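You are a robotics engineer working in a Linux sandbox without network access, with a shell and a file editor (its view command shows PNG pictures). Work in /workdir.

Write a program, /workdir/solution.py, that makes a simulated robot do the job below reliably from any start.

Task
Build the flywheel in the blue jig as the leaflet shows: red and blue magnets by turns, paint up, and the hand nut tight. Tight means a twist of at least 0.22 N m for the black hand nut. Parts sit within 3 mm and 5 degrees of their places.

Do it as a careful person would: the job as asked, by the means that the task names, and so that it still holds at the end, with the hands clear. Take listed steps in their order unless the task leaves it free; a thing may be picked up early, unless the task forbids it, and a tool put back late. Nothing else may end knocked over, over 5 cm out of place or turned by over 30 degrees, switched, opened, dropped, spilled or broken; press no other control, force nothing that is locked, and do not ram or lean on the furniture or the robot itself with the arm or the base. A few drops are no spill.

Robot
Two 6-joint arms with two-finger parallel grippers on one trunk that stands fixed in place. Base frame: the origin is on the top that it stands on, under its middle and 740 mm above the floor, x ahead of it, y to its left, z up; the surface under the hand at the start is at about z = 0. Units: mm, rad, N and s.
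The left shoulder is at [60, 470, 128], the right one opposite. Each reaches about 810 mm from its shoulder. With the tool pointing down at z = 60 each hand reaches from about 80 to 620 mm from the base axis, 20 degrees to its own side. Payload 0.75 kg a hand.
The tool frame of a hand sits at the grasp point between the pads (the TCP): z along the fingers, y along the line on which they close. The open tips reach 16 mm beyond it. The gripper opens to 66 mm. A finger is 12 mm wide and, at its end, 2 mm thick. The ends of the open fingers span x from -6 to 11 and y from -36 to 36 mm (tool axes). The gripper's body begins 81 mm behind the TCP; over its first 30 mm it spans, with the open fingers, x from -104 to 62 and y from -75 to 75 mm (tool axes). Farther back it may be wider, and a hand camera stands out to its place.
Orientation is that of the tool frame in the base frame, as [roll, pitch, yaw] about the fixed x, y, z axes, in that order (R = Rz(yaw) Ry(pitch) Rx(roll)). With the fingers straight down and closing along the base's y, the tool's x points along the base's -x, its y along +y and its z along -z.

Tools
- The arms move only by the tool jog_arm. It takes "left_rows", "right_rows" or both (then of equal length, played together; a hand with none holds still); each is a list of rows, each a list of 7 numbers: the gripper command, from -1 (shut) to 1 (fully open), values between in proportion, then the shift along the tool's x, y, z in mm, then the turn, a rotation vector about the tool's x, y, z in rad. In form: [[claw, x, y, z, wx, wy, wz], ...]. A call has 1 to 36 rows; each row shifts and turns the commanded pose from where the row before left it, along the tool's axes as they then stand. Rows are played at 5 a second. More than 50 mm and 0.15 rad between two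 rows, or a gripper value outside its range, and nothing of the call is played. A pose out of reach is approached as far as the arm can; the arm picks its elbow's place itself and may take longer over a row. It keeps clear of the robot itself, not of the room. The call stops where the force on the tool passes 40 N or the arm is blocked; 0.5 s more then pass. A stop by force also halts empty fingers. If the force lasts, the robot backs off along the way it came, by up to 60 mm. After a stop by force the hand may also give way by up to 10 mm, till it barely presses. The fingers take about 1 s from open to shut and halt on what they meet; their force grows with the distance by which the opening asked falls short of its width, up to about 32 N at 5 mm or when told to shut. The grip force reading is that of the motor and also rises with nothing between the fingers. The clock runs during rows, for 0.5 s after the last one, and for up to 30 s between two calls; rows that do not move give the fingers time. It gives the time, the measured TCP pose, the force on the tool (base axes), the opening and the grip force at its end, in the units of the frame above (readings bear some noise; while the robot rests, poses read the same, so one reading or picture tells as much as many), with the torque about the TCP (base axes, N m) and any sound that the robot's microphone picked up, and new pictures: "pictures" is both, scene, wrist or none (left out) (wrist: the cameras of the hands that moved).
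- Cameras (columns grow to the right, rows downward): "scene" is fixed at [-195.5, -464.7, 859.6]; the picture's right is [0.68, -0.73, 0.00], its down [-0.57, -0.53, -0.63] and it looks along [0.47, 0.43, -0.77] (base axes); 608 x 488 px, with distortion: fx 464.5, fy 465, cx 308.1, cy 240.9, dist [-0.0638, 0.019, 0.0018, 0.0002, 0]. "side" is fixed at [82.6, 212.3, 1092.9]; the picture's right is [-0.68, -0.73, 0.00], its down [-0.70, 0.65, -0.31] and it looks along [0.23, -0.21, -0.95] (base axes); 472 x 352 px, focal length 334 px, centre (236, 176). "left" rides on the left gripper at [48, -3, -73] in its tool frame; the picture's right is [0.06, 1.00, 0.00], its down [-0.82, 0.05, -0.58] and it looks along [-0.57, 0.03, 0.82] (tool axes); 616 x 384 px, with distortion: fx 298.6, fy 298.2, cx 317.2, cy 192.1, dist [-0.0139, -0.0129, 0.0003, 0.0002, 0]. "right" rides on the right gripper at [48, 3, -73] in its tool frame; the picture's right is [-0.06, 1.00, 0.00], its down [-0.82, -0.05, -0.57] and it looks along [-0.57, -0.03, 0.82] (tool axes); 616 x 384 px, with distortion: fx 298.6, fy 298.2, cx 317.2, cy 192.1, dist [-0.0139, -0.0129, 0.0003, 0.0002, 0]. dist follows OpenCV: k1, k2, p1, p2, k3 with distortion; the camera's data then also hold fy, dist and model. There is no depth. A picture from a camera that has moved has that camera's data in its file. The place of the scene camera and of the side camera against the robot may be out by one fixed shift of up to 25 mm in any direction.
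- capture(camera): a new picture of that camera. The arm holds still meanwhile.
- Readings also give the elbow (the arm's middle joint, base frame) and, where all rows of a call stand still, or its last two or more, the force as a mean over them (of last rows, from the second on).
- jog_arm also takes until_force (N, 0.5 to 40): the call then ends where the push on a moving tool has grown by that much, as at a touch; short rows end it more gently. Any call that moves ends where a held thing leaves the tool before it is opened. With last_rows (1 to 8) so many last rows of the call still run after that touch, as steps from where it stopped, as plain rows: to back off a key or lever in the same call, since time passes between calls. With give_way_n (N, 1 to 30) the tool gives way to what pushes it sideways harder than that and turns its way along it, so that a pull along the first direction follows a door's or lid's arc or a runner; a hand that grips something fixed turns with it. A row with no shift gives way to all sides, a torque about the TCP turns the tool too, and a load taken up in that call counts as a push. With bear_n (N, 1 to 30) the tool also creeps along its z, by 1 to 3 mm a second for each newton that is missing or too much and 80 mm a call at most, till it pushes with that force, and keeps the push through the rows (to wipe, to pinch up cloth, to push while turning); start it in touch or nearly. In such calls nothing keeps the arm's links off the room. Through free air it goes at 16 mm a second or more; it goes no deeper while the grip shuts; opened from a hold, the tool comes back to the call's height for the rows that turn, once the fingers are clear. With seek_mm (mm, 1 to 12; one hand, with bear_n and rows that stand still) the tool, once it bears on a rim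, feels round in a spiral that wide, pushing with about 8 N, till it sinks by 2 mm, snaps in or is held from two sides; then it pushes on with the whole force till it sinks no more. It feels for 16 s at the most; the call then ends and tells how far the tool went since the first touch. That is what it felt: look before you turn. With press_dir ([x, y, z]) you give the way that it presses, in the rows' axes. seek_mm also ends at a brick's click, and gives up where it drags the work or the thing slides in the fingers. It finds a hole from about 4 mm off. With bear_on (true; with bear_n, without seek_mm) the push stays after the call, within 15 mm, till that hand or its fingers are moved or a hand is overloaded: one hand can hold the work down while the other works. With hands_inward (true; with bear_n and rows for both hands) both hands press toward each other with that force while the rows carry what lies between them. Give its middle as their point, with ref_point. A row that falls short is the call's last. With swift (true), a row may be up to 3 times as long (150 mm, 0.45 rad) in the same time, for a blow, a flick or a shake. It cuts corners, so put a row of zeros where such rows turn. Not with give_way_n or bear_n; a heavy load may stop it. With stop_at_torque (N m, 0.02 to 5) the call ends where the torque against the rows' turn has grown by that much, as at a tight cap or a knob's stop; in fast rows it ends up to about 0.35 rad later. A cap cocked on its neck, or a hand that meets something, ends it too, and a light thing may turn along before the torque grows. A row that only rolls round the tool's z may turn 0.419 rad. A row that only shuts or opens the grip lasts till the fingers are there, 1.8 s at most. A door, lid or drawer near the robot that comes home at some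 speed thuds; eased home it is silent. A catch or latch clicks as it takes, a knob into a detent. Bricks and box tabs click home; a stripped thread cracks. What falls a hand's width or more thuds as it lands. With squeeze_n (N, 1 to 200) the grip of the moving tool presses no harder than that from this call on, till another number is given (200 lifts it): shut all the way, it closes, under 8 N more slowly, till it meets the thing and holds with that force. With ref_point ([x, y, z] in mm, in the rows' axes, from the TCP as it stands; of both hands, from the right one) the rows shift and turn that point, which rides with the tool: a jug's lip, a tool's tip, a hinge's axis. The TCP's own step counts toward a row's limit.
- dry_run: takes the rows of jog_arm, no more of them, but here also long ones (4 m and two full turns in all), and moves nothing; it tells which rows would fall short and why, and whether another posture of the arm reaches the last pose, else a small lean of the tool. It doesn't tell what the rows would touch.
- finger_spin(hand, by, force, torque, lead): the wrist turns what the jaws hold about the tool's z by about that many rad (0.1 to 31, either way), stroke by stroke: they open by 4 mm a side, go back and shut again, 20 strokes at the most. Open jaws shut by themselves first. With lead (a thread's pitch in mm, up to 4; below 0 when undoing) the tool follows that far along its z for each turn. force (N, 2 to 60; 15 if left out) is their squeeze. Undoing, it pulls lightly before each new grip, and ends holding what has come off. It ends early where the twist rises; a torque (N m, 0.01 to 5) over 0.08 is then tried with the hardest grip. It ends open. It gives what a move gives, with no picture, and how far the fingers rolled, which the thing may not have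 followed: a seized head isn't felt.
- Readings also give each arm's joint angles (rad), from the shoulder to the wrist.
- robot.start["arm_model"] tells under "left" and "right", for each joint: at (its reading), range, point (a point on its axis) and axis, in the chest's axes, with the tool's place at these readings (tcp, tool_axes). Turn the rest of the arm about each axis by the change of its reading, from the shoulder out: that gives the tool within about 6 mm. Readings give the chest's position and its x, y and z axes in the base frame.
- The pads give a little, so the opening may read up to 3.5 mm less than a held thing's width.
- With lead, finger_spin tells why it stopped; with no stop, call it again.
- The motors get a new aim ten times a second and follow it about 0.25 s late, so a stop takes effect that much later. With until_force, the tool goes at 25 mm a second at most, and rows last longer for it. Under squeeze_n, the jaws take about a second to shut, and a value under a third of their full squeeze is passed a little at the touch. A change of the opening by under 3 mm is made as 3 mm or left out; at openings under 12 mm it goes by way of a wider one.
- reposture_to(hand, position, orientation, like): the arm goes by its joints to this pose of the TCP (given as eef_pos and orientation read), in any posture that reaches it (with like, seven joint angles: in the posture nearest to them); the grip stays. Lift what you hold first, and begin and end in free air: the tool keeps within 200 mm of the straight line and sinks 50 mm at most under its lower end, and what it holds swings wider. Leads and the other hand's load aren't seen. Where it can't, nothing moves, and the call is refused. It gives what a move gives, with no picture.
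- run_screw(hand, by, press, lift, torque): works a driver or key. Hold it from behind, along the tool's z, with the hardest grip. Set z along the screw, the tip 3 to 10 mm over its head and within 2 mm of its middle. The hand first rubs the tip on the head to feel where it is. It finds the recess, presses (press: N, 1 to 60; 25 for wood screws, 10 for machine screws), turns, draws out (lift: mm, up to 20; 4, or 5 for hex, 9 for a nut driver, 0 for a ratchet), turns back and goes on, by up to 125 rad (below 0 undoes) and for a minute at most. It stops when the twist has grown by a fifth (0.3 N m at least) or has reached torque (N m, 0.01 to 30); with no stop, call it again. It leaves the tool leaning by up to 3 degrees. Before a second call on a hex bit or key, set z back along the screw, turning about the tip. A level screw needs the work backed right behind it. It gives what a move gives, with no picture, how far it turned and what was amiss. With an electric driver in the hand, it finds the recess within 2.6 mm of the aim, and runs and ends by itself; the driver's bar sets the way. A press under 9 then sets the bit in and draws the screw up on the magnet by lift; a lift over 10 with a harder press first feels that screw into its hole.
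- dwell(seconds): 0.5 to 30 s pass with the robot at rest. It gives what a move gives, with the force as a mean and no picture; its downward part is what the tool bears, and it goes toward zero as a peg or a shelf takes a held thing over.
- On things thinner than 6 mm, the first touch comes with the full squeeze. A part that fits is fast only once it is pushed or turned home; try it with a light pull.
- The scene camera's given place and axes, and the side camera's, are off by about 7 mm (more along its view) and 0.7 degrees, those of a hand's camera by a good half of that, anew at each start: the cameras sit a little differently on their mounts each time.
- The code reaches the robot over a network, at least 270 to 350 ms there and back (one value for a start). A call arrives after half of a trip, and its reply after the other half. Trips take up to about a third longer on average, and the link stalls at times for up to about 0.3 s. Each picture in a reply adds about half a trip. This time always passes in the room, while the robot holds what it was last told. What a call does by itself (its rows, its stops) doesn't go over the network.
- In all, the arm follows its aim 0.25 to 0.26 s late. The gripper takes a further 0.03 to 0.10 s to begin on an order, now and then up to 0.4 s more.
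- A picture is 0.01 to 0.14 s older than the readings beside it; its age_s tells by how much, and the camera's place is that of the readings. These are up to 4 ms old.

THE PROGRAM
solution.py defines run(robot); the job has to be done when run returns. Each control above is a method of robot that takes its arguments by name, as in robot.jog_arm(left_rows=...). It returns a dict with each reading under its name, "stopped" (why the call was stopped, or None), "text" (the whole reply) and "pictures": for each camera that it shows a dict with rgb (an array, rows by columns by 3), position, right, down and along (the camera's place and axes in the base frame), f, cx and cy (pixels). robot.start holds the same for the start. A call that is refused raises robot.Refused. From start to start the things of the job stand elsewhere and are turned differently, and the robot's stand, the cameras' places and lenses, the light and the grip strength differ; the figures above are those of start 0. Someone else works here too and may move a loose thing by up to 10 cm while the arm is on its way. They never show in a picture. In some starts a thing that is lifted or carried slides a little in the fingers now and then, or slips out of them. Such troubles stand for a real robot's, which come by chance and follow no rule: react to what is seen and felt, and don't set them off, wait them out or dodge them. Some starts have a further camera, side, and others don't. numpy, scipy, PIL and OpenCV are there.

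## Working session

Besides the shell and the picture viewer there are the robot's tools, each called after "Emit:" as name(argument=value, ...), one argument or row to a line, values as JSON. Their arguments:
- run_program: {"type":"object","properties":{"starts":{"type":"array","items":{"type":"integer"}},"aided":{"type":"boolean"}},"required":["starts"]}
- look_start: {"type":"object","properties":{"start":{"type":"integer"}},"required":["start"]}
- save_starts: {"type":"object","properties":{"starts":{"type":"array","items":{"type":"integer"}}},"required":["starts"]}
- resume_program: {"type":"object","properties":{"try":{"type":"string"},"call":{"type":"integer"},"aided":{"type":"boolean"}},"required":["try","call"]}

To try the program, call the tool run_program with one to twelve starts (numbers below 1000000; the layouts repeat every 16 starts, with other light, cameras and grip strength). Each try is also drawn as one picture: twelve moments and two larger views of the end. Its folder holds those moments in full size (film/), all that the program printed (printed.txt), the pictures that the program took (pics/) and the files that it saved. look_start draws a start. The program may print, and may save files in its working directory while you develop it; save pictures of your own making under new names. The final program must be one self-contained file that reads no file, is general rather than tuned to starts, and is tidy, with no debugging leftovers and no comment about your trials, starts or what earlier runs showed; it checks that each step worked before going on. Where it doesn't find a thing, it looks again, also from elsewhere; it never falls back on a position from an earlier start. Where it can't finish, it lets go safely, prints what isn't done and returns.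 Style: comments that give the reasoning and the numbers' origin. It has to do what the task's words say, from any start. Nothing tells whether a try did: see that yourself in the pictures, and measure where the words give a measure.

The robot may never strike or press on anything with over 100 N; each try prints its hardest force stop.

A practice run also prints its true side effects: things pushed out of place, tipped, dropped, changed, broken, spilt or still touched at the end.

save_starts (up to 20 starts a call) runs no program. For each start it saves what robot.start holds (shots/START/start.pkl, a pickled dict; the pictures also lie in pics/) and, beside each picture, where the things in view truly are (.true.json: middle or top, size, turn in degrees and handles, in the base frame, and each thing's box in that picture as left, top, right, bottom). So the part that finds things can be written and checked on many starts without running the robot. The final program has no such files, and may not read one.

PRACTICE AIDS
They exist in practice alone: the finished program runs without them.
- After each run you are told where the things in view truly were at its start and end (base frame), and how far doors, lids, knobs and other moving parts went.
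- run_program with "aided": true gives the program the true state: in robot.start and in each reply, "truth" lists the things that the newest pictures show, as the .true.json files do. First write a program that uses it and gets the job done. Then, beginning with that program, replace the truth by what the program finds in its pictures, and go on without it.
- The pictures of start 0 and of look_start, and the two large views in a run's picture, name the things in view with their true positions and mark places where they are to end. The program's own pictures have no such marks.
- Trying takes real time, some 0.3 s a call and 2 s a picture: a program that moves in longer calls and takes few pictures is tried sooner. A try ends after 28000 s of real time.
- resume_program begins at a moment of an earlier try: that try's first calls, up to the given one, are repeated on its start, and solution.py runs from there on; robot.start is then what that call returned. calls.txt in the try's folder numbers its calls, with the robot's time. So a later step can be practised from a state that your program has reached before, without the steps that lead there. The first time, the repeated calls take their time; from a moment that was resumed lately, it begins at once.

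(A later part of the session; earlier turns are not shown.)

```bash
cd /workdir; cat src/g_bench.py
```

```text
# ------------------------------------------------------------------- bench

def post(radius, height):
    return Shape([tube(0, radius, 0, height)], [arc(radius, z, step=radius / 3) for z in (0, height)])


# The robot's own feet, and the pole in its middle.
ROBOT_PARTS = [(post(52, 110), np.eye(4)), (post(35, 500), np.eye(4))] + [
    (shape, shift(*at[:2])) for at in SHOULDER.values() for shape in (post(108, 14), post(72, 130))]
# The parts lie within this box round the jig. Beyond it are the wall and other people's benches.
AREA = np.array([[-330, -540], [390, 500]])
WALLS = Shape([block(415, 999, -999, 999, 0, 999), block(250, 999, -999, -640, 0, 400)])


def peaks(image, least):
    """Pixel positions of the local maxima over `least`, highest first."""
    rows, columns = np.nonzero((image >= cv2.dilate(image, np.ones((7, 7)))) & (image > least))
    return np.c_[columns, rows][np.argsort(-image[rows, columns])]


def blobs(picture, evidence, radius, least=25):
    """Where the evidence gathers in patches the size of a thing with this radius (mm), on the table."""
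    scale = picture.focal[0] / norm(picture.ground(picture.centre, 0) - picture.pose[:3, 3]).clip(120, 1200)
    step = int(1 + radius * scale / 12)
    small = cv2.resize(evidence, None, fx=1 / step, fy=1 / step, interpolation=cv2.INTER_AREA).astype(np.float32)
    return (peaks(cv2.GaussianBlur(small, (0, 0), .6 * radius * scale / step), least) + .5) * step - .5


class Bench:
    """Where everything is, as far as it has been seen."""

    def __init__(self, calibration):
        self.calibration = calibration
        self.fixtures = {}  # shapes by name; the calibration keeps their places
        self.leaflet = None
        self.loose, self.seated = [], []
        self.mistaken = []  # parts that a closer look didn't bear out

    def jig(self):
        return self.calibration.place("jig")

    def assembly(self, but=None):
        return [(JIG, np.eye(4))] + [(part.kind.shape, part.pose) for part in self.seated if part is not but]

    def built(self, but=None):
        """The jig with all that is in it, in the base frame."""
        return [(shape, self.jig() @ pose) for shape, pose in self.assembly(but)]

    def guide(self, step):
        return next((part for part in self.seated if part.kind.name == step.guide), None)

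    def offset(self, step):
        """How far the part that guides a step's parts, and with it their seats, is from where the leaflet has it."""
        guide = self.guide(step)
        return guide.pose @ inverse(guide.seat) if guide else np.eye(4)

    def free_seats(self, step):
        """The step's free seats, in each turn that fits."""
        taken = [part.seat for part in self.seated if part.kind.name == step.name]
        free = [seat for seat in step.seats if all(norm((seat - other)[:3, 3]) > 1 for other in taken)]
        free = free[:max(DEV_LIMITS.get(step.name, 99) - len(taken), 0)]  #DEV
        return (np.reshape(free, (-1, 1, 4, 4)) @ turns(KINDS[step.name].symmetry)).reshape(-1, 4, 4)

    @contextmanager
    def without(self, part):
        """The bench as it will be once that part has been taken."""
        loose, self.loose = self.loose, [other for other in self.loose if other is not part]
        yield
        self.loose = loose

    def racks(self):
        return [(shape, self.calibration.place(name)) for name, shape in self.fixtures.items() if name != "jig"]

    def furniture(self):
        """What never holds a part. Until the leaflet is found it is taken to stand as near as it can."""
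        if "jig" not in self.fixtures:
            return ROBOT_PARTS
        return ROBOT_PARTS + [(LEAFLET, self.jig() @ shift(190) if self.leaflet is None else self.leaflet)]

    def obstacles(self, but=None):
        found = self.furniture() + self.racks() + [(p.kind.shape, p.pose) for p in self.loose if p is not but]
        if "jig" in self.fixtures:
            found += self.built(but) + [(WALLS, self.jig())]
        return found

    def screens(self, point, but=None):
        """What may hide a thing at this point."""
        return [(shape, pose) for shape, pose in self.obstacles(but)
                if norm(apply(pose, shape.middle) - point) < shape.radius + 50 and shape is not WALLS]

    def hidden(self, points, eye, but=None):
        """Which of the points something hides from the eye."""
        hidden = np.zeros(len(points), bool)
        for shape, pose in self.obstacles(but):
            back = inverse(pose)
            hidden |= shape.hides(apply(back, points), apply(back, eye))
        return hidden

    def holds(self, point):
        local = apply(inverse(self.jig()), point)[:2]
        return (AREA[0] < local).all() and (local < AREA[1]).all()

    def tops(self, points):
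        """How high the jig, what is in it or a rack stands under each of these points."""
        heights = np.arange(1, 75)
        columns = (points[:, None] * (1, 1, 0) + np.outer(heights - .5, UP)).reshape(-1, 3)
        solid = np.zeros(len(columns), bool)
        for shape, pose in self.built() + self.racks():
            if norm((points - apply(pose, shape.middle))[:, :2]).min() < shape.bound:
                solid |= shape.distance(apply(inverse(pose), columns)) < 0
        return (solid.reshape(len(points), -1) * heights).max(1)

    def floors(self, point, thin):
        """The heights at which a part could rest near this point. A thin one stands in
        a rack's slot, which is as deep as the rack's flanges are high."""
        around = point + grid([-7, 0, 7], [-7, 0, 7], [0])
        tops = self.tops(around)
        for shape, pose in self.racks() * thin:
            tops[shape.distance(apply(inverse(pose), around * (1, 1, 0) + UP)) < 0] = FLANGE_TOP
        return np.unique(tops)

    def sight(self, view, name, screens=(), but=None):
        """Fits a fixed thing, the jig with all that is in it, where the calibration expects it."""
        shape, pose = self.fixtures[name], self.calibration.place(name)
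        sighting = view.update().sighting(self.assembly(but) if name == "jig" else shape, screens)
        doubt = 2 * view.doubt(apply(pose, shape.middle), name) + spread(1, .7, .2, .3)
        rough = doubt[2] > 5
        poses = [shift(z=h * doubt[2]) @ pose @ rot(2, a * doubt[5]) for h, a in grid(*[(-.7, 0, .7) if rough else [0]] * 2)]
        fits = [sighting.refine(start, doubt, pose, COARSE if rough else FINE)
                for _, start in sighting.search(poses, 1.3 * norm(doubt[:2 + rough]), keep=2)]
        return sighting, max(fits, key=lambda fit: fit.support)

    def measure(self, view, name):
        """Takes a fixed thing into the calibration if it shows well in the view."""
        if view.update().share(self.fixtures[name], self.calibration.place(name)) < .4:
            return False
        sighting, fit = self.sight(view, name)
        log("  measure", name, view.hand, "%.2f %.2f" % (fit.support, fit.seen))  #DEV
        if fit.support < .6 or fit.seen < .4:
            return False
        self.calibration.add(view.hand, view.q, sighting, fit, name)
        self.calibration.solve(2)
        return True

    def spot_jig(self, picture):
        """The jig's pose in a picture from any camera, as (support, pose). Of the two ways
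        round that it looks alike, it stands with its key toward the worker."""
        sighting, best = Sighting(picture, picture.pose, JIG), (0, None)
        for uv in blobs(picture, picture.colour("blue") * picture.free, 80)[:4]:
            point = picture.ground(uv, PLATE_TOP)
            pose = sighting.search(shift(*point[:2]) @ rot(2, -np.pi / 2) @ turns(30, np.pi), 80)[0][1]
            fit = sighting.refine(pose, spread(20, 20, 3, 4), tolerances=COARSE)
            if fit.seen > .55 and fit.support > best[0] and 100 < point[0] < 550 and abs(point[1]) < 400:
                best = fit.support, shift(*fit.pose[:2, 3]) @ rot(2, heading(fit.pose))
        picture.forget()
        return best

    def add_fixture(self, name, shape, pose):
        self.fixtures[name] = shape
        self.calibration.add_place(name, pose)

    def find_leaflet(self, views):
        """The leaflet stands somewhere behind the jig, facing the worker."""
        middle, found = self.jig() @ shift(220), []
        poses = [middle @ shift(0, y) @ rot(2, a * DEG) for y, a in grid([-70, 0, 70], range(-10, 11, 2))]
        for view in views:
            if view.update().share(LEAFLET, middle) > .3:
                sighting = view.sighting(LEAFLET)
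                likeness, pose = sighting.search(poses, 60)[0]
                found.append((likeness, sighting.refine(pose, spread(10, 1, .3, 2), tolerances=COARSE).pose))
                view.picture.forget()
        likeness, pose = max(found, key=lambda f: f[0], default=(0, None))
        if likeness > .3:
            self.leaflet = pose

    def find_rack(self, views, name, shape):
        """The racks are cream and screwed down square to the jig."""
        found = []
        for view in views:
            picture, sighting = view.update().picture, view.sighting(shape)
            for uv in blobs(picture, picture.colour("cream") * self.unexplained(view), shape.radius * .7, 15)[:3]:
                point = picture.ground(uv, RACK_TOP)
                if self.holds(point) and all(rack.distance(apply(inverse(at), point)) > 10 for rack, at in self.racks()):
                    likeness, pose = sighting.search([shift(*point[:2]) @ rot(2, heading(self.jig()))], 60)[0]
                    fit = sighting.refine(pose, spread(3, 2, .5, 2))
                    found.append((likeness * fit.support * (fit.seen > .55), fit.pose))
            picture.forget()
        mark, pose = max(found, key=lambda f: f[0], default=(0, None))
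        if mark > .3:
            self.add_fixture(name, shape, pose)

    def unexplained(self, view, jig_known=True):
        """The pixels that show neither the fingers nor anything known."""
        picture, mask = view.picture, view.picture.free.copy()
        for shape, pose in self.furniture() + [(p.kind.shape, p.pose) for p in self.loose] + self.built() * jig_known:
            picture.cover(apply(inverse(picture.pose) @ pose, shape.corners), mask, 3)
        return mask

    def clutter(self, view, mask):
        """How surely each pixel of the mask lies among edges of all directions that no fixed thing accounts for."""
        picture, mask = view.picture, mask.copy()
        for shape, pose in self.racks():
            for screw in shape.screws:
                picture.cover(apply(inverse(picture.pose) @ pose, arc(4.5, screw[2], *screw[:2])[:, :3]), mask, 1)
        for members, pose in self.racks() + [(self.assembly(), self.jig())]:
            sighting = view.sighting(members)
            uv, normals = sighting.drawn(pose, sighting.edges(pose))
            for ends in (uv[:, None] + normals[:, None, ::-1] * [[-4, 4], [4, -4]])[picture.inside(uv)]:
                cv2.polylines(mask, [ends.round().astype(np.int32)], False, 0, 4)
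        mask = cv2.erode(mask, np.ones((3, 3)))
        # Grain gives weak edges everywhere; only what stands out of it counts.
        pairs = [cv2.subtract(np.maximum(*picture.edge_maps[k:k + 2]), 70) * mask for k in range(0, DIRECTIONS, 2)]
        near = np.sort([cv2.GaussianBlur(cv2.dilate(pair, np.ones((5, 5))), (0, 0), 3) for pair in pairs], 0)
        return (near[0] // 2 + near[1] // 2) * mask

    def hints(self, view, kind, thorough):
        """Places at which this view may show a part of the kind. A thorough search includes the jig."""
        picture, shape, mask = view.picture, kind.shape, self.unexplained(view)
        radius, height = norm(shape.corners[:, :2]).max(), shape.middle[2]
        if kind.large and not kind.tint:  # a smooth, pale ring gives no hint, so every place is tried
            points = apply(self.jig(), grid(*(np.arange(*ends, radius) for ends in AREA.T), [height]))
            points = list(points[picture.sees(points)])
        else:
            evidence = picture.colour(kind.tint) * mask if kind.tint else self.clutter(view, mask)
            points = [picture.ground(uv, height) for uv in blobs(picture, evidence, radius, 8 if kind.large else 20)[:10]]
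        if thorough and view.share(JIG, self.jig()) > .2:
            for uv in blobs(picture, self.clutter(view, self.unexplained(view, False) - mask), radius, 12)[:8]:
                ray = np.array([picture.ground(uv, z) for z in range(74, 0, -2)])
                points.append(ray[np.argmax(ray[:, 2] < self.tops(ray) + 6)])
        return [p for p in points if self.holds(p) and norm(p - picture.pose[:3, 3]) < 520]

    def standings(self, kind, point, attitude):
        """For each floor near the point, poses that cover the ways a part may look there, upright or in that attitude."""
        looks = kind.looks(5, attitude)
        return [shift(*point[:2], z) @ looks for z in self.floors(point, attitude is None and bool(kind.tumbled))]

    def possible(self, kind, pose):
        """Whether there is room for a part of the kind."""
        corners = apply(pose, kind.shape.corners)
        solid = self.furniture() + self.built() + self.racks() * kind.large
        return all(shape.distance(apply(inverse(at), corners)).min() > -6 for shape, at in solid)

    def candidates(self, view, kind, thorough=False):
        """What looks like a part of the kind in this view, as (likeness, pose, view). A thorough search includes tumbled ones."""
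        shape, found = kind.shape, []
        for point in self.hints(view.update(), kind, thorough):
            sighting = view.sighting(shape, self.screens(point))
            for attitude in (None, *kind.tumbled * thorough):
                likeness, pose = sighting.search(np.vstack(self.standings(kind, point, attitude)), .6 * shape.radius + 4)[0]
                if likeness > .12 and self.possible(kind, pose):
                    found.append((likeness * (1 if attitude is None else .9), pose, view))
        view.picture.forget()
        return found

    def judge(self, kind, candidates, views):
        """The candidates as parts, the likeliest first. Each is judged by all the views
        that have a free sight of it, since stains and shadows fit in few."""
        shape, parts = kind.shape, []
        for likeness, pose, source in sorted(candidates, key=lambda f: -f[0])[:40]:
            point = apply(pose, shape.middle)
            done = parts + [part for part in self.mistaken + self.loose if part.kind is kind]
            if any(norm((part.middle() - point)[:2]) < .6 * shape.radius + 4 for part in done):
                continue
            screens, marks = self.screens(point), [.3]
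            for view in views:
                sighting = view.sighting(shape, screens)
                near = norm(point - sighting.eye) < 520
                if view is source or near and view.share(shape, pose) > .9 and len(sighting.edges(pose)) > 15:
                    marks.append(sighting.slide(pose, 3 + 2 * norm((view.doubt(point) + source.doubt(point))[:3]))[0])
            parts.append(Part(kind, pose, (np.mean(marks) + likeness) / 2))
        for view in views:
            view.picture.forget()
        return [part for part in sorted(parts, key=lambda p: -p.likeness) if part.likeness > .22]

    def scan(self, views, kind, wanted):
        """Takes the likeliest parts of the kind in these views into the list of loose ones."""
        self.loose += self.judge(kind, [found for view in views for found in self.candidates(view, kind)], views)[:wanted]
```

```bash
cd /workdir; cat src/e_arms.py; grep -n "RIVET\b" src/b_shapes.py
```

```text
# -------------------------------------------------------------------- arms

class Trouble(Exception):
    """Something didn't work out, and may be tried again."""
    def __init__(self, text):  #DEV
        super().__init__(text)  #DEV
        log("trouble:", text)  #DEV


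class Defeat(Exception):
    """There is nothing left to try."""


def read_pose(reply, hand):
    pose = shift(*reply[hand + "_eef_pos"])
    pose[:3, :3] = Rotation.from_euler("xyz", reply[hand + "_orientation"]).as_matrix()
    return pose


class Arm:
    """One arm's readings and commands.

    Each joint is a spring with friction. It sags under the weight on it, and it trails its command by a
    play against the way that it moves, so the commands lead by both. Rows are steps from a commanded pose
    that the robot doesn't tell; a Kalman filter keeps track of it by where the moves end."""

    # Fitted to several hundred moves with and without a load; in rad, or in rad per N m.
    PLAY, PLAY_RATE, DROOP, GIVE, SCATTER = 1e-3 * np.array([
        [2.4, 2.5, 0, 2.5, 4.5, 2.6],  # half the play ...
        [0, 1.4, 1.6, 0, 0, 0],  # ... and how it grows with the torque
        [0, 2.4, 1.8, 0, 0, 0],  # sag under the arm's own weight, which the robot mostly makes up for
        [17, 4.3, 4, 25, 18, 80],  # sag under a load
        [.8, 1.5, 2.5, .8, 1.8, 1.2]])  # what is left unexplained after a slow move
    SMALLEST = 5e-4  # a joint that is this near its goal (rad) is better left alone
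    # A row's limits are 50 mm and 0.15 rad, or 0.419 rad where it only rolls.
    ROW_SHIFT, ROW_TURN, ROW_ROLL = 48, .145, .4

    def __init__(self, hand, reply):
        self.hand, self.asked, self.load = hand, FULL_OPENING, []
        self.read(reply)
        self.start_anew()

    def read(self, reply):
        self.q = solve_joints(self.hand, read_pose(reply, self.hand))
        self.opening, self.twist = reply[self.hand + "_grip_width"], reply[self.hand + "_moment"][2]

    def yielding(self, q):
        """Each joint's sag and half its play."""
        own, load = weight_torques(self.hand, q), weight_torques(self.hand, q, self.load)
        return self.DROOP * own + self.GIVE * load, self.PLAY + self.PLAY_RATE * abs(own + load)

    def start_anew(self):
        """At the start and after a stop, all that is known is that each joint rests within its play."""
        sag, play = self.yielding(self.q)
        J = jacobian(self.hand, self.q) * (play + 2e-3)
        self.sent, self.doubt = forward(self.hand, self.q - sag), J @ J.T

    def timed(self, path, pace):
        """The path's joints row by row, at up to `pace` mm a row. The arm slows for corners, which it
        would else cut, and comes to rest gently so that it doesn't run on."""
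        poses = forward(self.hand, path)
        steps = difference(poses[:-1], poses[1:])
        # Turns of the tool and of the arm's heavy joints count as lengths, too.
        lengths = np.max([norm(steps[:, :3]), 340 * norm(steps[:, 3:]), 250 * abs(np.diff(path, axis=0))[:, :3].max(1)], 0)
        way, moving = np.r_[0, np.cumsum(lengths)], norm(steps[:, :3]) > .05
        directions = unit(steps[moving, :3])
        corners = way[:-1][moving][1:][(directions[1:] * directions[:-1]).sum(1) < .7]
        along = np.linspace(0, way[-1] + 1e-6, 200)
        squares = [25 + 30 * along, 4 + 10 * along[::-1], *(64 + 30 * abs(along - corner) for corner in corners)]
        times = np.cumsum(along[1] / np.minimum(np.sqrt(np.min(squares, 0)), pace))
        at = np.interp(np.linspace(times[0], times[-1], int(times[-1]) + 2), times, along)
        return np.array([np.interp(at, way, joint) for joint in path.T]).T

    def steps(self, path, pace):
        """The rows' shifts and turns that take the joints' readings along the path. The first row only takes
        up the play. A joint that needn't move is held in the middle of its play, where it exerts no force."""
        targets = self.timed(np.vstack([self.q, path]), pace)
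        away = abs(targets - self.q) > self.SMALLEST
        targets = np.where(away.any(0), targets, self.q)
        self.before, self.way = self.q, np.sign(targets - self.q)[away.argmax(0), range(6)]
        commands = [solve_joints(self.hand, self.sent)]
        for before, target, sag, play in zip([self.q, *targets], targets, *self.yielding(targets)):
            self.way = np.clip(self.way + (target - before) / self.SMALLEST, -1, 1)
            command = target - sag + self.way * play
            command[2] = max(command[2], ELBOW_OFFSET + .05)
            step = difference(*forward(self.hand, np.array([commands[-1], command])))
            pieces = int(1.05 * max(norm(step[:3]) / self.ROW_SHIFT, norm(step[3:]) / self.ROW_TURN)) + 1
            commands += list(np.linspace(commands[-1], command, pieces + 1)[1:])
        poses = np.vstack([[self.sent], forward(self.hand, np.array(commands[1:]))])
        self.goal = targets[-1]  #DEV
        # A turn that the command is out by becomes a shift over the way, and the model errs anew in a new posture.
        lever, J = np.eye(6), jacobian(self.hand, targets[-1]) * self.SCATTER
        lever[:3, 3:] = np.cross(poses[-1, :3, 3] - poses[0, :3, 3], np.eye(3))
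        self.doubt = lever @ self.doubt @ lever.T + J @ J.T * min(.1 + 2 * abs(targets - self.q).max(), 1)
        self.sent = poses[-1]
        return difference(np.eye(4), inverse(poses[:-1]) @ poses[1:])

    def learn(self, pace):
        """Takes in where a move ended that touched nothing. Only a joint at the end of its play tells
        anything, and after a fast move it may have run on."""
        moved = self.q - self.before
        way = np.where(self.way == 0, np.sign(moved) * (abs(moved) > 2 * self.SMALLEST), self.way)
        sag, play = self.yielding(self.q)
        scatter = self.SCATTER * (1 + pace / 40) + .03 * (1 - abs(way))
        H = np.linalg.inv(jacobian(self.hand, self.q))
        gain = self.doubt @ H.T @ np.linalg.inv(H @ self.doubt @ H.T + np.diag(scatter ** 2))
        self.sent = nudged(self.sent, gain @ (self.q - sag + way * play - solve_joints(self.hand, self.sent)))
        self.doubt = self.doubt - gain @ H @ self.doubt


class View:
    """A hand camera's picture with the readings that go with it."""

    def __init__(self, calibration, arm, data):
        self.calibration, self.hand, self.q, self.opening = calibration, arm.hand, arm.q, arm.opening
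        self.data, self.picture = data, Picture(data)
        self.mount = calibration.mount(self.hand)
        for corners in finger_hulls(self.opening):
            self.picture.cover(apply(inverse(self.mount), corners))
        self.update()

    def update(self):
        """Places the camera by the calibration as it now stands."""
        self.tool = self.calibration.tool(self.hand, self.q)
        self.picture.pose = self.tool @ self.calibration.mount(self.hand)
        return self

    def sighting(self, members, screens=()):
        return Sighting(self.picture, self.picture.pose, members, screens)

    def in_hand(self, shape, screens):
        screens = [(finger_shape(self.opening), np.eye(4))] + [(s, inverse(self.tool) @ pose) for s, pose in screens]
        return Sighting(self.picture, self.mount, shape, screens, held=True)

    def share(self, shape, pose):
        """How much of the shape's edges would lie in the free part of the picture."""
        return self.picture.sees(apply(pose, shape.edges[:, :3])).mean()

    def doubt(self, point, name=None):
        """How far off the calibration may put a thing seen at this point."""
        return self.calibration.doubt(self.hand, self.q, apply(inverse(self.picture.pose), point), name)


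class Rig:
    """The robot, moved in true poses."""

    def __init__(self, robot):
        self.robot, start = robot, robot.start
        self.arms = {hand: Arm(hand, start) for hand in SIDE}
        self.calibration = Calibration({hand: inverse(read_pose(start, hand)) @ Picture(start["pictures"][hand]).pose
                                        for hand in SIDE})
        self.view = None

    def place_camera(self, hand, data):
        """Finds where the camera sits from the open fingers in its picture; it is most off along its view."""
        mount = self.calibration.nominal[hand]
        sighting = Sighting(Picture(data), mount, finger_shape(self.arms[hand].opening), held=True)
        found = sighting.search([shift(*mount[:3, 2] * k) for k in range(-24, 25, 2)], 14, keep=3)
        fit = max((sighting.refine(pose, spread(6, 6, .5, .5), np.eye(4), COARSE[2:]) for _, pose in found),
                  key=lambda f: f.support)
        if fit.support > .8:
            self.calibration.add_fingers(hand, sighting, fit)
            self.calibration.solve(3)
        return fit.support > .8

    def tool(self, hand):
        return self.calibration.tool(hand, self.arms[hand].q)

    def take_in(self, hand, reply):
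        for arm in self.arms.values():
            arm.read(reply)
        if hand in (reply.get("pictures") or {}):
            if self.view:
                self.view.picture.forget()
            self.view = View(self.calibration, self.arms[hand], reply["pictures"][hand])

    def send(self, hand, steps, look=False, **stops):
        """Plays these steps with the grip as last asked for. Returns whether one of the given stops ended them."""
        arm = self.arms[hand]
        rows = np.c_[np.full(len(steps), np.clip(2 * arm.asked / FULL_OPENING - 1, -1, 1)), steps].tolist()
        for first in range(0, len(rows), 36):
            shown = {"pictures": "wrist"} if look and first + 36 >= len(rows) else {}
            try:
                reply = self.robot.jog_arm(**{hand + "_rows": rows[first:first + 36]}, **shown, **stops)
            except self.robot.Refused as refusal:
                arm.start_anew()
                raise Trouble(f"a move was refused: {refusal}") from None
            self.take_in(hand, reply)
            if reply["stopped"]:
                arm.start_anew()
                if stops and "torque" in reply["stopped"]:
                    return True
                raise Trouble(f"the arm stopped: {reply['stopped']}")
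        return False

    def follow(self, hand, path, pace, opening=None, look=False, touching=False):
        """Moves along a path of joint readings. `touching`: the hand or its load may meet something."""
        arm = self.arms[hand]
        arm.asked = arm.asked if opening is None else opening
        # The arm follows 0.25 s late and a picture is up to 0.14 s old, so give both a row to come to rest.
        rows = np.vstack([arm.steps(path, pace), np.zeros((int(look), 6))])
        self.send(hand, rows, look)
        log("    move", len(rows), "miss", pose_text(difference(forward(hand, arm.goal), forward(hand, arm.q))), "dq", ((arm.q - arm.goal) * 1e3).round(1), "way", arm.way.round(1), "w", arm.opening, level=2)  #DEV
        if not touching:
            arm.learn(pace)

    def straight(self, hand, poses, pace, **options):
        """Moves the tool in straight lines through these poses."""
        poses = [self.tool(hand), *np.reshape(poses, (-1, 4, 4))]
        tools = [nudged(a, difference(a, b) * k / 6) for a, b in zip(poses, poses[1:]) for k in range(1, 7)]
        path = self.calibration.joints(hand, np.array(tools))
        if joint_margin(path[-1]) < -.05 or abs(np.diff(path, axis=0)).max() > 1:
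            raise Trouble("a pose is out of reach")
        self.follow(hand, path, pace, **options)

    def roll(self, hand, angle, lead=0., pace=1., look=False, **stops):
        """Turns the last joint alone, at that share of its full pace, and follows a thread of that lead (mm a turn)."""
        arm, count = self.arms[hand], int(abs(angle) / (pace * Arm.ROW_ROLL)) + 1
        step = np.array([0, 0, lead / (2 * np.pi), 0, 0, 1]) * angle
        arm.sent = arm.sent @ shift(z=step[2]) @ rot(2, angle)
        return self.send(hand, np.vstack([np.tile(step / count, (count, 1)), np.zeros(6)]), look, **stops)

    def grip(self, hand, opening, look=False):
        """Moves the fingers alone and returns the opening that they come to."""
        self.arms[hand].asked = opening
        self.send(hand, np.zeros((1, 6)), look)
        return self.arms[hand].opening

    def look(self, hand):
        self.grip(hand, self.arms[hand].asked, look=True)
        return self.view
145:RIVET = Shape(
```

```bash
cd /workdir; cat src/c_vision.py
```

```text
# ------------------------------------------------------------------ vision

DIRECTIONS = 8
# Hue (degrees: middle, half width), least saturation, and brightness (least, most) relative to the table.
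COLOURS = {"red": (0, 11, .5, .15, 9), "orange": (22, 11, .6, .2, 9), "brass": (47, 14, .35, .2, 9),
           "green": (140, 30, .3, .12, 9), "blue": (218, 22, .27, .14, 9),
           "cream": (58, 25, .1, .6, 1.5), "black": (0, 360, -1, -1, .33), "grey": (0, 360, -1, .08, .72)}
# How far (px) from the model an edge is looked for, round by round.
FINE, COARSE = (2.5, 2, 1.5, 1.2, 1, .8, .8), (6, 5, 4, 3, 2.5, 2, 1.5, 1.2, 1, .8, .8)


def sample(image, uv):
    """The image's values at pixel positions of any shape, interpolated; 0 outside it."""
    flat = uv.reshape(-1, 2).astype(np.float32)
    rows = np.vstack([flat, np.zeros((256 - len(flat) % 256, 2), np.float32)]).reshape(-1, 256, 2)
    values = cv2.remap(image, rows, None, cv2.INTER_LINEAR).reshape(rows.shape[0] * 256, -1)
    return values[:len(flat)].reshape(uv.shape[:-1] + image.shape[2:])


def step_up(value, at, width):
    return np.clip((value - at) / width + .5, 0, 1)


class Picture:
    """One picture with its lens, and what is worked out from it. `pose` is the camera's, and
    `free` marks the pixels that the fingers don't cover."""

    def __init__(self, data):
        self.rgb = data["rgb"]
        self.focal = np.array([data["f"], data.get("fy", data["f"])], float)
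        self.centre = np.array([data["cx"], data["cy"]], float)
        self.lens = np.array(data.get("dist", np.zeros(5)), float)
        self.pose = shift(*data["position"])
        self.pose[:3, :3] = Rotation.from_matrix(np.array([data["right"], data["down"], data["along"]]).T).as_matrix()
        self.free = np.ones(self.rgb.shape[:2], np.uint8)
        self.maps = {}

    def forget(self):
        """Drops what is quickly worked out again, to save memory."""
        self.maps = {}
        for name in ("gradients", "hsv"):
            self.__dict__.pop(name, None)

    def pixels(self, points):
        """Where points given in the camera's frame show."""
        x = points[..., :2] / np.maximum(points[..., 2:], 1)
        r2, k = np.minimum((x * x).sum(-1, keepdims=True), 2.5), self.lens
        x = x * (1 + k[0] * r2 + k[1] * r2 * r2) + 2 * x[..., :1] * x[..., 1:] * k[[2, 3]] + (r2 + 2 * x * x) * k[[3, 2]]
        return x * self.focal + self.centre

    def project(self, points):
        return self.pixels(apply(inverse(self.pose), points))

    def rays(self, uv):
        """Lines of sight in the camera's frame, scaled to depth 1."""
        x = ((np.asarray(uv, float) - self.centre) / self.focal).reshape(-1, 1, 2)
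        x = cv2.undistortPoints(x, np.eye(3), self.lens).reshape(np.shape(uv))
        return np.concatenate([x, np.ones(x.shape[:-1] + (1,))], -1)

    def ground(self, uv, z):
        """Where the lines of sight through these pixels meet the height z."""
        rays = self.rays(uv) @ self.pose[:3, :3].T
        return self.pose[:3, 3] + rays * (z - self.pose[2, 3]) / np.minimum(rays[..., 2:], -1e-3)

    def inside(self, uv, border=3):
        return ((uv > border) & (uv < np.array(self.rgb.shape[1::-1]) - 1 - border)).all(-1)

    def sees(self, points):
        uv = self.project(points)
        return self.inside(uv) & (sample(self.free, uv) > 0)

    def cover(self, corners, mask=None, grow=2):
        """Clears the mask (by default `free`) over the convex body with these corners, given in the camera's frame."""
        corners = corners[corners[:, 2] > 8]
        if len(corners) > 2:
            hull = cv2.convexHull(np.clip(self.pixels(corners), -5e3, 5e3).round().astype(np.int32))
            cv2.fillConvexPoly(self.free if mask is None else mask, hull, 0)
            cv2.polylines(self.free if mask is None else mask, [hull], True, 0, 2 * grow + 1)

    @cached_property
    def gradients(self):
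        """Colour gradients (x, y) at a fine and a coarse scale. Shadows and stains are as steep
        at both, true edges only at the fine one."""
        image = self.rgb.astype(np.float32)
        blurred = [cv2.GaussianBlur(image, (0, 0), sigma) for sigma in (.6, 2.5)]
        return [[cv2.Sobel(b, -1, dx, 1 - dx, scale=1 / 8) for dx in (1, 0)] for b in blurred]

    @cached_property
    def faintest(self):
        """The gradient that counts as half an edge: a little over the grain of this camera."""
        grain = np.median(abs(self.gradients[0][0][::4, ::4] - self.gradients[1][0][::4, ::4]))
        return max(.7, 2.2 * grain)

    @cached_property
    def edge_maps(self):
        """For each direction of the normal, how surely (0 to 255) a sharp edge runs within a pixel."""
        strengths = []
        x, y = np.meshgrid(np.arange(-3., 4), np.arange(-3., 4))
        mean = np.full((1, 3), 1 / 3)
        for a in np.arange(DIRECTIONS) * np.pi / DIRECTIONS:
            c, s = np.cos(a), np.sin(a)
            along = np.exp(-(x * c + y * s) ** 2 / .4 - (y * c - x * s) ** 2 / 4).astype(np.float32)
            fine, coarse = (cv2.addWeighted(gx, c, gy, s, 0) for gx, gy in self.gradients)
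            fine = cv2.filter2D(fine, -1, along / along.sum())
            strengths.append([cv2.sqrt(cv2.transform(g * g, mean)) for g in (fine, coarse)])
        strongest = np.max([fine for fine, _ in strengths], 0) + 1e-3
        maps = []
        for fine, coarse in strengths:
            sharp = np.maximum(fine - coarse, 0) ** 2
            aligned = np.square(np.square(np.square(fine / strongest)))
            sure = 255 * aligned * sharp / (sharp + self.faintest ** 2)
            maps.append(cv2.GaussianBlur(cv2.dilate(sure, np.ones((3, 3))) * .6 + sure * .4, (0, 0), .6).astype(np.uint8))
        return np.array(maps)

    @cached_property
    def hsv(self):
        """Hue, saturation and brightness, with the table (the common pale colour) taken as white."""
        some = self.rgb[::6, ::6][self.free[::6, ::6] > 0].astype(np.float32)
        level = some.max(1)
        pale = some[(some.min(1) > .7 * level) & (level >= np.median(level))]
        white = np.median(pale, 0) if len(pale) > 30 else np.full(3, 170)
        return cv2.cvtColor(cv2.blur(self.rgb, (3, 3)).astype(np.float32) / white.astype(np.float32), cv2.COLOR_RGB2HSV)

    def colour(self, name):
        """How surely (0 to 255) each pixel has that colour."""
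        if name not in self.maps:
            middle, half, least, darkest, brightest = COLOURS[name]
            hue, saturation, value = cv2.split(self.hsv)
            sure = (step_up(-abs(wrapped(hue - middle, 360)), -half, 8) * step_up(saturation, least, .15)
                    * step_up(value, darkest, .08) * step_up(-value, -brightest, .15))
            if least < 0:  # the neutral tones; the colour of very dark pixels is mostly grain
                sure *= step_up(-saturation * value, -.13, .08)
            self.maps[name] = (255 * sure).astype(np.uint8)
        return self.maps[name]


class Sighting:
    """A rigid group of shapes in one picture.

    `camera` is the camera's pose in the frame in which poses are given (the table's, or the tool's
    for a held part). `members` are (shape, pose in the group) and `screens` (shape, pose) are things
    that may hide them. For a held part the fingers are among the screens, as some of it is in front."""

    def __init__(self, picture, camera, members, screens=(), held=False):
        self.picture, self.to_camera, self.eye = picture, inverse(camera), camera[:3, 3]
        self.members = [(members, np.eye(4))] if isinstance(members, Shape) else members
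        self.screens, self.held = screens, held
        self.middle = apply(self.members[0][1], self.members[0][0].middle)
        self.radius = self.members[0][0].radius

    def unhidden(self, pose, points):
        """Which of these points of the group show."""
        world = apply(pose, points)
        shown = np.ones(len(points), bool)
        for shape, place in [(s, pose @ p) for s, p in self.members] + list(self.screens):
            back = inverse(place)
            shown &= ~shape.hides(apply(back, world), apply(back, self.eye))
        return shown

    def edges(self, pose):
        eye = apply(inverse(pose), self.eye)
        edges = np.vstack([carried(p, s.outline(apply(inverse(p), eye))) for s, p in self.members])
        end_on = abs((unit(eye - edges[:, :3]) * edges[:, 3:]).sum(1)) > .97
        return edges[self.unhidden(pose, edges[:, :3]) & ~end_on]

    def spots(self, pose):
        found = []
        for shape, place in self.members:
            for colour, points in shape.spots.items():
                points = apply(place, points)
                found.append((colour, points[self.unhidden(pose, points)]))
        return found

    def drawn(self, pose, edges):
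        """Pixel positions and normals of edges."""
        M = self.to_camera @ pose
        uv = self.picture.pixels(apply(M, edges[:, :3]))
        along = unit(self.picture.pixels(apply(M, edges[:, :3] + .1 * edges[:, 3:])) - uv)
        return uv, along[:, ::-1] * (-1, 1)

    def usable(self, uv):
        return self.picture.inside(uv) & (self.held | (sample(self.picture.free, uv) > 0))

    def slide(self, pose, reach):
        """Slides the group's image by up to `reach` mm. Returns the best likeness (0 to 1) and the pose for it."""
        picture, M = self.picture, self.to_camera @ pose
        middle = apply(M, self.middle)
        r = int(np.clip(reach * picture.focal[0] / max(middle[2], 30), 1, 90))
        stride = 1 + r // 24
        uv, normals = self.drawn(pose, self.edges(pose))
        bins = np.round(np.arctan2(normals[:, 1], normals[:, 0]) * DIRECTIONS / np.pi).astype(int) % DIRECTIONS
        edge_terms = [(picture.edge_maps[k], uv[bins == k]) for k in range(DIRECTIONS)]
        colour_terms = [(picture.colour(c), picture.pixels(apply(M, p))) for c, p in self.spots(pose)]
        likeness = self.mean_of(edge_terms, r, stride)
        if colour_terms:
            likeness = likeness * (.25 + .75 * self.mean_of(colour_terms, r, stride))
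        row, column = np.unravel_index(likeness.argmax(), likeness.shape)
        ray = picture.rays(picture.pixels(middle) + stride * np.array([column, row]) - r)
        # A held part keeps its distance from the camera, a resting one its height.
        level = UP if self.held else self.to_camera[:3, 2]
        move = ray * (middle @ level) / (ray @ level + 1e-9) - middle
        return likeness.max(), shift(*self.to_camera[:3, :3].T @ move) @ pose

    def mean_of(self, terms, r, stride):
        """For each shift, the mean of the maps under their points. A point that can't be seen counts
        as a little against, so that a mere corner that happens to fit doesn't win."""
        height, width = self.picture.free.shape
        steps = np.arange(-r, r + 1, stride)
        (total, seen), count = np.zeros((2, len(steps), len(steps))), 0
        for image, uv in terms:
            count += len(uv)
            if len(uv):
                u, v = (np.clip(uv[:, i], -999, 1999).round().astype(int)[:, None] + steps for i in (0, 1))
                ok = ((v >= 2) & (v < height - 2))[:, :, None] & ((u >= 2) & (u < width - 2))[:, None, :]
                index = np.clip(v, 0, height - 1)[:, :, None] * width + np.clip(u, 0, width - 1)[:, None, :]
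                if not self.held:
                    ok &= self.picture.free.take(index) > 0
                total += (image.take(index) * ok).sum(0) / 255
                seen += ok.sum(0)
        return total / (.75 * seen + .25 * count + 1)

    def search(self, poses, reach, keep=1):
        """The likeliest of the poses, each slid into place, as (likeness, pose), best first.
        The look of a thing changes as it slides, so the better ones are drawn anew and slid again."""
        found = sorted((self.slide(pose, reach) for pose in poses), key=lambda f: -f[0])
        if reach > 4:
            found = sorted((self.slide(pose, 3) for _, pose in found[:max(keep, 8)]), key=lambda f: -f[0])
        return found[:keep]

    def match(self, uv, normals, tolerance):
        """For each model point, the way along its normal to the likeliest edge, and its weight (0 to 1)."""
        steps = np.arange(-1, 1.01, 1 / round(5 * max(tolerance, 1))) * 2.5 * max(tolerance, 1)
        at = uv[:, None] + normals[:, None] * steps[:, None]
        along = normals[:, None, ::-1] * (-1.2, 1.2)

        def slope(gradient, points):
            return sample(gradient[0], points) * normals[:, None, :1] + sample(gradient[1], points) * normals[:, None, 1:]

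        fine = norm(sum(slope(self.picture.gradients[0], at + k * along) for k in (-1, 0, 1))) / 3 ** 1.5
        coarse = norm(slope(self.picture.gradients[1], at)) / 3 ** .5
        before, peak, after = fine[:, :-2], fine[:, 1:-1], fine[:, 2:]
        between = np.clip(.5 * (before - after) / np.minimum(before - 2 * peak + after, -1e-6), -1, 1)
        offsets = steps[1:-1] + between * (steps[1] - steps[0])
        sharp = np.maximum(peak - coarse[:, 1:-1], 0) ** 2
        weights = ((peak >= before) & (peak > after)) * np.exp(-.5 * (offsets / tolerance) ** 2)
        weights *= sharp / (sharp + (1.5 * self.picture.faintest) ** 2)
        best = np.arange(len(uv)), weights.argmax(1)
        return offsets[best], weights[best]

    def refine(self, pose, sigma, prior=None, tolerances=FINE):
        """Fits the edges, starting at `pose`, while `sigma` holds the group near `prior`."""
        prior = pose if prior is None else prior
        fit, edges = Fit(pose), None
        for i, tolerance in enumerate(tolerances):
            if i % 3 == 0:
                edges = self.edges(pose)
                shown = len(edges)
                edges = edges[self.usable(self.drawn(pose, edges)[0])]
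            if len(edges) < 8:
                return Fit(pose)
            uv, normals = self.drawn(pose, edges)
            offsets, weights = self.match(uv, normals, tolerance)
            points = apply(pose, edges[:, :3])
            moved = self.picture.pixels(apply(self.to_camera, points + .01 * np.eye(3)[:, None]))
            by_shift = ((moved - uv) * normals).sum(-1).T / .01
            J = np.c_[by_shift, np.cross(points - apply(pose, self.middle), by_shift)]
            # Neighbouring points share their errors, so each counts as good to no better than the tolerance.
            weighted = J.T * weights / tolerance ** 2
            information, pull = weighted @ J, weighted @ offsets
            step = np.linalg.solve(information + np.diag(sigma ** -2.),
                                   pull + difference(pose, prior, self.middle) / sigma ** 2)
            pose = nudged(pose, step, self.middle)
            fit = Fit(pose, weights, len(edges) / shown, information, pull - information @ step)
        return fit

    def best(self, poses, reach, sigma, keep=3):
        """The fit that the picture supports best, from the likeliest of these poses."""
        fits = [self.refine(pose, sigma, tolerances=COARSE[3:]) for _, pose in self.search(poses, reach, keep)]
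        fit = max(fits, key=lambda f: f.evidence)
        fit.likeness = self.slide(fit.pose, .1)[0]
        return fit


class Fit:
    """A fitted pose; the share of the edges in view that were found (`support`), and the share of the
    edges that were in view (`seen`). `information` and `pull` keep what the picture alone says."""

    def __init__(self, pose, weights=np.zeros(1), seen=0., information=None, pull=None):
        self.pose, self.support, self.seen = pose, weights.mean(), seen
        self.evidence = (weights - .3).sum()  # an edge at a wrong place finds a weight of about 0.3
        self.information, self.pull, self.likeness = information, pull, 0.

    @property
    def mark(self):
        return self.likeness * self.support
```

```bash
cd /workdir; sed -n 1,110p src/b_shapes.py | grep -v '^\s*$' | cut -c1-170; sed -n 138,215p src/b_shapes.py | grep -v '^\s*$' | cut -c1-170
```

```text
# ------------------------------------------------------------------ shapes
# All sizes were measured by fitting these models to close-ups from several sides.
# A part's origin is the middle of its underside, as it sits in the flywheel.
ANY_RADIUS = (0, 0, -1e4, 1e4)
def tube(r0, r1, z0, z1, x=0., y=0., cuts=()):
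    """A solid is up to six planes (normal, offset) and a ring (middle, inner and outer radius)."""
    return [(0, 0, -1, -z0), (0, 0, 1, z1), *cuts], (x, y, r0 or -1e4, r1)
def block(x0, x1, y0, y1, z0, z1, place=np.eye(4)):
    normals = np.vstack([-np.eye(3), np.eye(3)]) @ place[:3, :3].T
    return np.c_[normals, np.array([-x0, -y0, -z0, x1, y1, z1]) + normals @ place[:3, 3]], ANY_RADIUS
def arc(r, z, x=0., y=0., span=(0, 2 * np.pi), step=3.):
    """Edges are rows of a point and the edge's direction there."""
    n = max(3, round(r * (span[1] - span[0]) / step))
    a = span[0] + (span[1] - span[0]) * (np.arange(n) + .5) / n
    return np.c_[x + r * np.cos(a), y + r * np.sin(a), np.full(n, z), -np.sin(a), np.cos(a), np.zeros(n)]
def line(a, b, step=3.):
    a, b = np.array(a, float), np.array(b, float)
    n = max(2, round(norm(b - a) / step))
    return np.c_[a + np.outer((np.arange(n) + .5) / n, b - a), np.tile(unit(b - a), (n, 1))]
def rectangle(x0, x1, y0, y1, z, step=4.):
    corners = [(x0, y0, z), (x1, y0, z), (x1, y1, z), (x0, y1, z)]
    return np.vstack([line(corners[i - 1], corners[i], step) for i in range(4)])
def carried(M, edges):
    return np.c_[apply(M, edges[:, :3]), edges[:, 3:] @ M[:3, :3].T]
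def repeated(edges, n, first=0.):
    return np.vstack([carried(rot(2, first + 2 * np.pi * k / n), edges) for k in range(n)])
class Shape:
    """Solids (for hiding and for collisions), sharp edges, and spots of known colour on the surface. The
    outlines of barrels (r, z0, z1) depend on the eye; so do those of brims (r, z), where a barrel tapers off."""
    def __init__(self, solids, edges=(), barrels=(), spots=None, brims=()):
        self.planes = np.tile([0, 0, 1, 1e4], (len(solids), 6, 1))
        for planes, (given, _) in zip(self.planes, solids):
            planes[:len(given)] = np.array(given) / norm(np.array(given)[:, :3])[:, None]
        self.rings = np.array([ring for _, ring in solids], float)
        self.edges = np.vstack([np.zeros((0, 6)), *edges])
        self.barrels, self.brims = barrels, brims
        self.spots = {colour: np.array(points, float)[:, :3] for colour, points in (spots or {}).items()}
        points = self.edges[:, :3] if len(self.edges) else np.zeros((1, 3))
        self.corners, self.middle = points, (points.min(0) + points.max(0)) / 2
        self.radius = norm(points - self.middle).max() if len(self.edges) else np.inf
    @cached_property
    def bound(self):
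        """The radius of a ball about the middle that holds all of it."""
        return max(self.radius, norm(self.corners - self.middle).max())
    @cached_property
    def filled(self):
        """The same without its bores."""
        shape = copy(self)
        shape.rings = np.c_[self.rings[:, :2], np.full(len(self.rings), -1e4), self.rings[:, 3]]
        return shape
    def marked(self, edges):
        """The same with these edges alone."""
        shape = copy(self)
        shape.edges, shape.barrels, shape.spots = edges, (), {}
        return shape
    def outline(self, eye):
        edges = [self.edges]
        for r, z0, z1 in self.barrels:
            half = np.arccos(min(r / (norm(eye[:2]) + 1e-9), 1))
            if half > .3:
                side = line((r, 0, z0), (r, 0, z1), max(1.2, r / 12))
                edges += [carried(rot(2, np.arctan2(eye[1], eye[0]) + a), side) for a in (-half, half)]
        if norm(eye[:2]) < .7 * eye[2]:
            edges += [arc(r, z, step=1) for r, z in self.brims]
        return np.vstack(edges)
    def distance(self, points):
        """Lower bound on the distance to the shape; negative inside it."""
        flat = points.reshape(-1, 3)
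        best = np.full(len(flat), np.inf)
        for planes, (x, y, r0, r1) in zip(self.planes, self.rings):
            d = (planes[:, :3] @ flat.T - planes[:, 3:]).max(0)
            r = np.hypot(flat[:, 0] - x, flat[:, 1] - y)
            best = np.minimum(best, np.maximum(d, np.maximum(r - r1, r0 - r)))
        return best.reshape(points.shape[:-1])
    def hides(self, points, eye, skin=.12):
        """Whether the shape, less a skin so that it spares its own edges, lies between point and eye."""
        rays = eye - points
        room = self.planes[..., 3:] - skin - self.planes[..., :3] @ points.T
        rate = self.planes[..., :3] @ rays.T + 1e-9
        t = room / rate
        enter = np.maximum(np.where(rate < 0, t, 0).max(1), 0)
        leave = np.minimum(np.where(rate > 0, t, 1).min(1), 1)
        start = points[:, :2] - self.rings[:, None, :2]
        a, b, c = (rays[:, :2] ** 2).sum(-1) + 1e-9, (start * rays[:, :2]).sum(-1), (start ** 2).sum(-1)
KEYWAY = np.vstack([line((-8.8, y, 24), (-11.7, y, 24), .7) for y in (-2.4, 2.4)] + [line((-11.7, -2.2, 24), (-11.7, 2.2, 24), .7)])
HUB = Shape(
    [tube(8.83, 36, 0, 5), tube(8.83, 15.45, 0, 24)],
    [arc(36.2, 5, step=4), arc(36.2, 0, step=5), rivet_holes(3.3, 5), arc(15.45, 24),
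     arc(8.83, 24, span=(-2.85, 2.85), step=2), KEYWAY],
    [(15.45, 8, 23)], {"grey": np.vstack([arc(33, 5, step=14), arc(13.5, 24, step=10)])})
RIVET = Shape(
    [tube(0, 5.5, 17.5, 21.3), tube(0, 4.9, 17.5, 22), tube(0, 3, 4, 18), tube(0, 1.7, 0, 18)],
    [arc(4.9, 22, step=1.1), arc(5.5, 17.5, step=1.5), arc(1.7, 0, step=2)],
    [(5.5, 17.7, 21), (3, 4, 17.5)], brims=[(3, 4)])
# The cage's ribs have a roof each, whose ridge is level with the rim. One solid makes two opposite ribs.
RIB = np.vstack([line((45.5, 0, 26), (51.4, 0, 26), 2)] + [line((51.4, s, 21.5), (51.4, y, z), step)
                                                          for s in (-2.4, 2.4) for y, z, step in ((s, 3, 4), (0, 26, 2))])
RIB_FACES = np.array([(0, s, rise, top) for s in (-1, 1) for rise, top in ((0, 2.4), (.53, 13.8))])
CAGE = Shape(
    [tube(42.6, 44.6, 0, 25), tube(43, 44, 0, 26), tube(42.6, 51.4, 0, 1.2)]
    + [tube(43, 51.4, 0, 26, cuts=RIB_FACES @ rot(2, (22.5 + 45 * k) * DEG)) for k in range(4)],
    [arc(51.4, 1.2, step=5), arc(44.1, 26, step=4), arc(42.9, 26, step=4), arc(42.6, 0, step=5), repeated(RIB, 8, 22.5 * DEG)],
    spots={"green": np.vstack([arc(42.6, 13, step=16), arc(43.6, 26, step=16), repeated(arc(44.6, 13, span=(-.2, .2)), 8),
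                               repeated(line((47, 0, 26), (50, 0, 26)), 8, 22.5 * DEG)])})
# A magnet is an arc of the ring that the eight make; its origin is the arc's middle and x points outward.
POCKET_RADIUS, MAGNET_ANGLE = 48.4, 18.55 * DEG
def magnet_shape(colour):
    a, x = MAGNET_ANGLE, -POCKET_RADIUS
    inner, outer = POCKET_RADIUS - 3, POCKET_RADIUS + 3
    edges = [arc(r, z, x, span=(-a, a), step=2.5) for r in (inner, outer) for z in (0, 11, 24)]
    spots = {colour: [arc(POCKET_RADIUS, 24, x, span=(-.9 * a, .9 * a), step=4)], "black": []}
    for name, z in ((colour, 20), (colour, 15), ("black", 7), ("black", 3)):
        spots[name] += [arc(r, z, x, span=(-.9 * a, .9 * a), step=6) for r in (inner, outer)]
    spots["black"].append(arc(POCKET_RADIUS, 0, x, span=(-.9 * a, .9 * a), step=4))
    for end in (-a, a):
        face = [line((inner, 0, z), (outer, 0, z), 2) for z in (0, 11, 24)]
        face += [line((r, 0, 0), (r, 0, 24), 2.5) for r in (inner, outer)]
        edges.append(carried(shift(x) @ rot(2, end), np.vstack(face)))
    ends = [(-np.sin(a), s * np.cos(a), 0, POCKET_RADIUS * np.sin(a)) for s in (-1, 1)]
    return Shape([tube(inner, outer, 0, 24, x, cuts=ends)], edges, spots={c: np.vstack(p) for c, p in spots.items()})
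LINER = Shape(
    [tube(40, 42, 0, 15), tube(40.4, 47.5, 14.5, 16)],
    [arc(47.5, 15.6, step=4), arc(40.4, 16, step=4), arc(40, 0, step=5), arc(41.6, 0, step=5)], [(42, 3, 13)])
BAR_END = np.arcsin(12 / 50.5)
BAR = Shape(
    [tube(4.4, 50.5, 0, 12, cuts=[(0, -1, 0, 12), (0, 1, 0, 12)])],
    [arc(4.4, z, step=1.5) for z in (0, 12)]
    + [repeated(np.vstack([line((-49, 12, z), (49, 12, z), 4), arc(50.5, z, span=(-BAR_END, BAR_END), step=2)]), 2)
       for z in (0, 12)],
    spots={"orange": np.vstack([rectangle(-45, 45, -8, 8, z, 12) for z in (0, 12)] + [rectangle(-49, 49, -12, 12, 6, 12)])})
# The nut's knob is a disc with six lobes, the first along x, over a brass boss.
NUT_RADIUS = 18.3
NUT = Shape(
    [tube(4.3, 15, 8, 22), tube(4, 8.5, 0, 9)]
    + [block(10, NUT_RADIUS - .3, -4, 4, 8, 22, rot(2, 60 * k * DEG)) for k in range(6)],
    [arc(4.3, 22, step=2), arc(8.5, 0)]
    + [repeated(arc(NUT_RADIUS, z, span=(-13 * DEG, 13 * DEG), step=1.8), 6) for z in (8, 22)]
    + [repeated(arc(6.55, z, 21.55, span=(130 * DEG, 230 * DEG), step=2), 6, 30 * DEG) for z in (8, 22)],
    spots={"black": np.vstack([arc(8, 22, step=8), arc(13, 22, step=8), arc(13, 8, step=8),
                               repeated(line((NUT_RADIUS, 0, 11), (NUT_RADIUS, 0, 19), 4), 6)])})
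def rack_shape(half_x, half_y, openings):
    """A tray with a flange at each end that is screwed down in its corners."""
    ends, top = half_x + 17.7, RACK_TOP
    shape = Shape([block(-half_x, half_x, -half_y, half_y, 0, top), block(-ends, ends, -half_y, half_y, 0, FLANGE_TOP)],
                  [rectangle(-half_x, half_x, -half_y, half_y, top, 6), rectangle(-ends, ends, -half_y, half_y, FLANGE_TOP, 8),
                   *openings])
    shape.screws = np.c_[grid([9.5 - ends, ends - 9.5], [9 - half_y, half_y - 9]), np.full(4, FLANGE_TOP + 1)]
    return shape
RACK_TOP, FLANGE_TOP = 14., 5.
```

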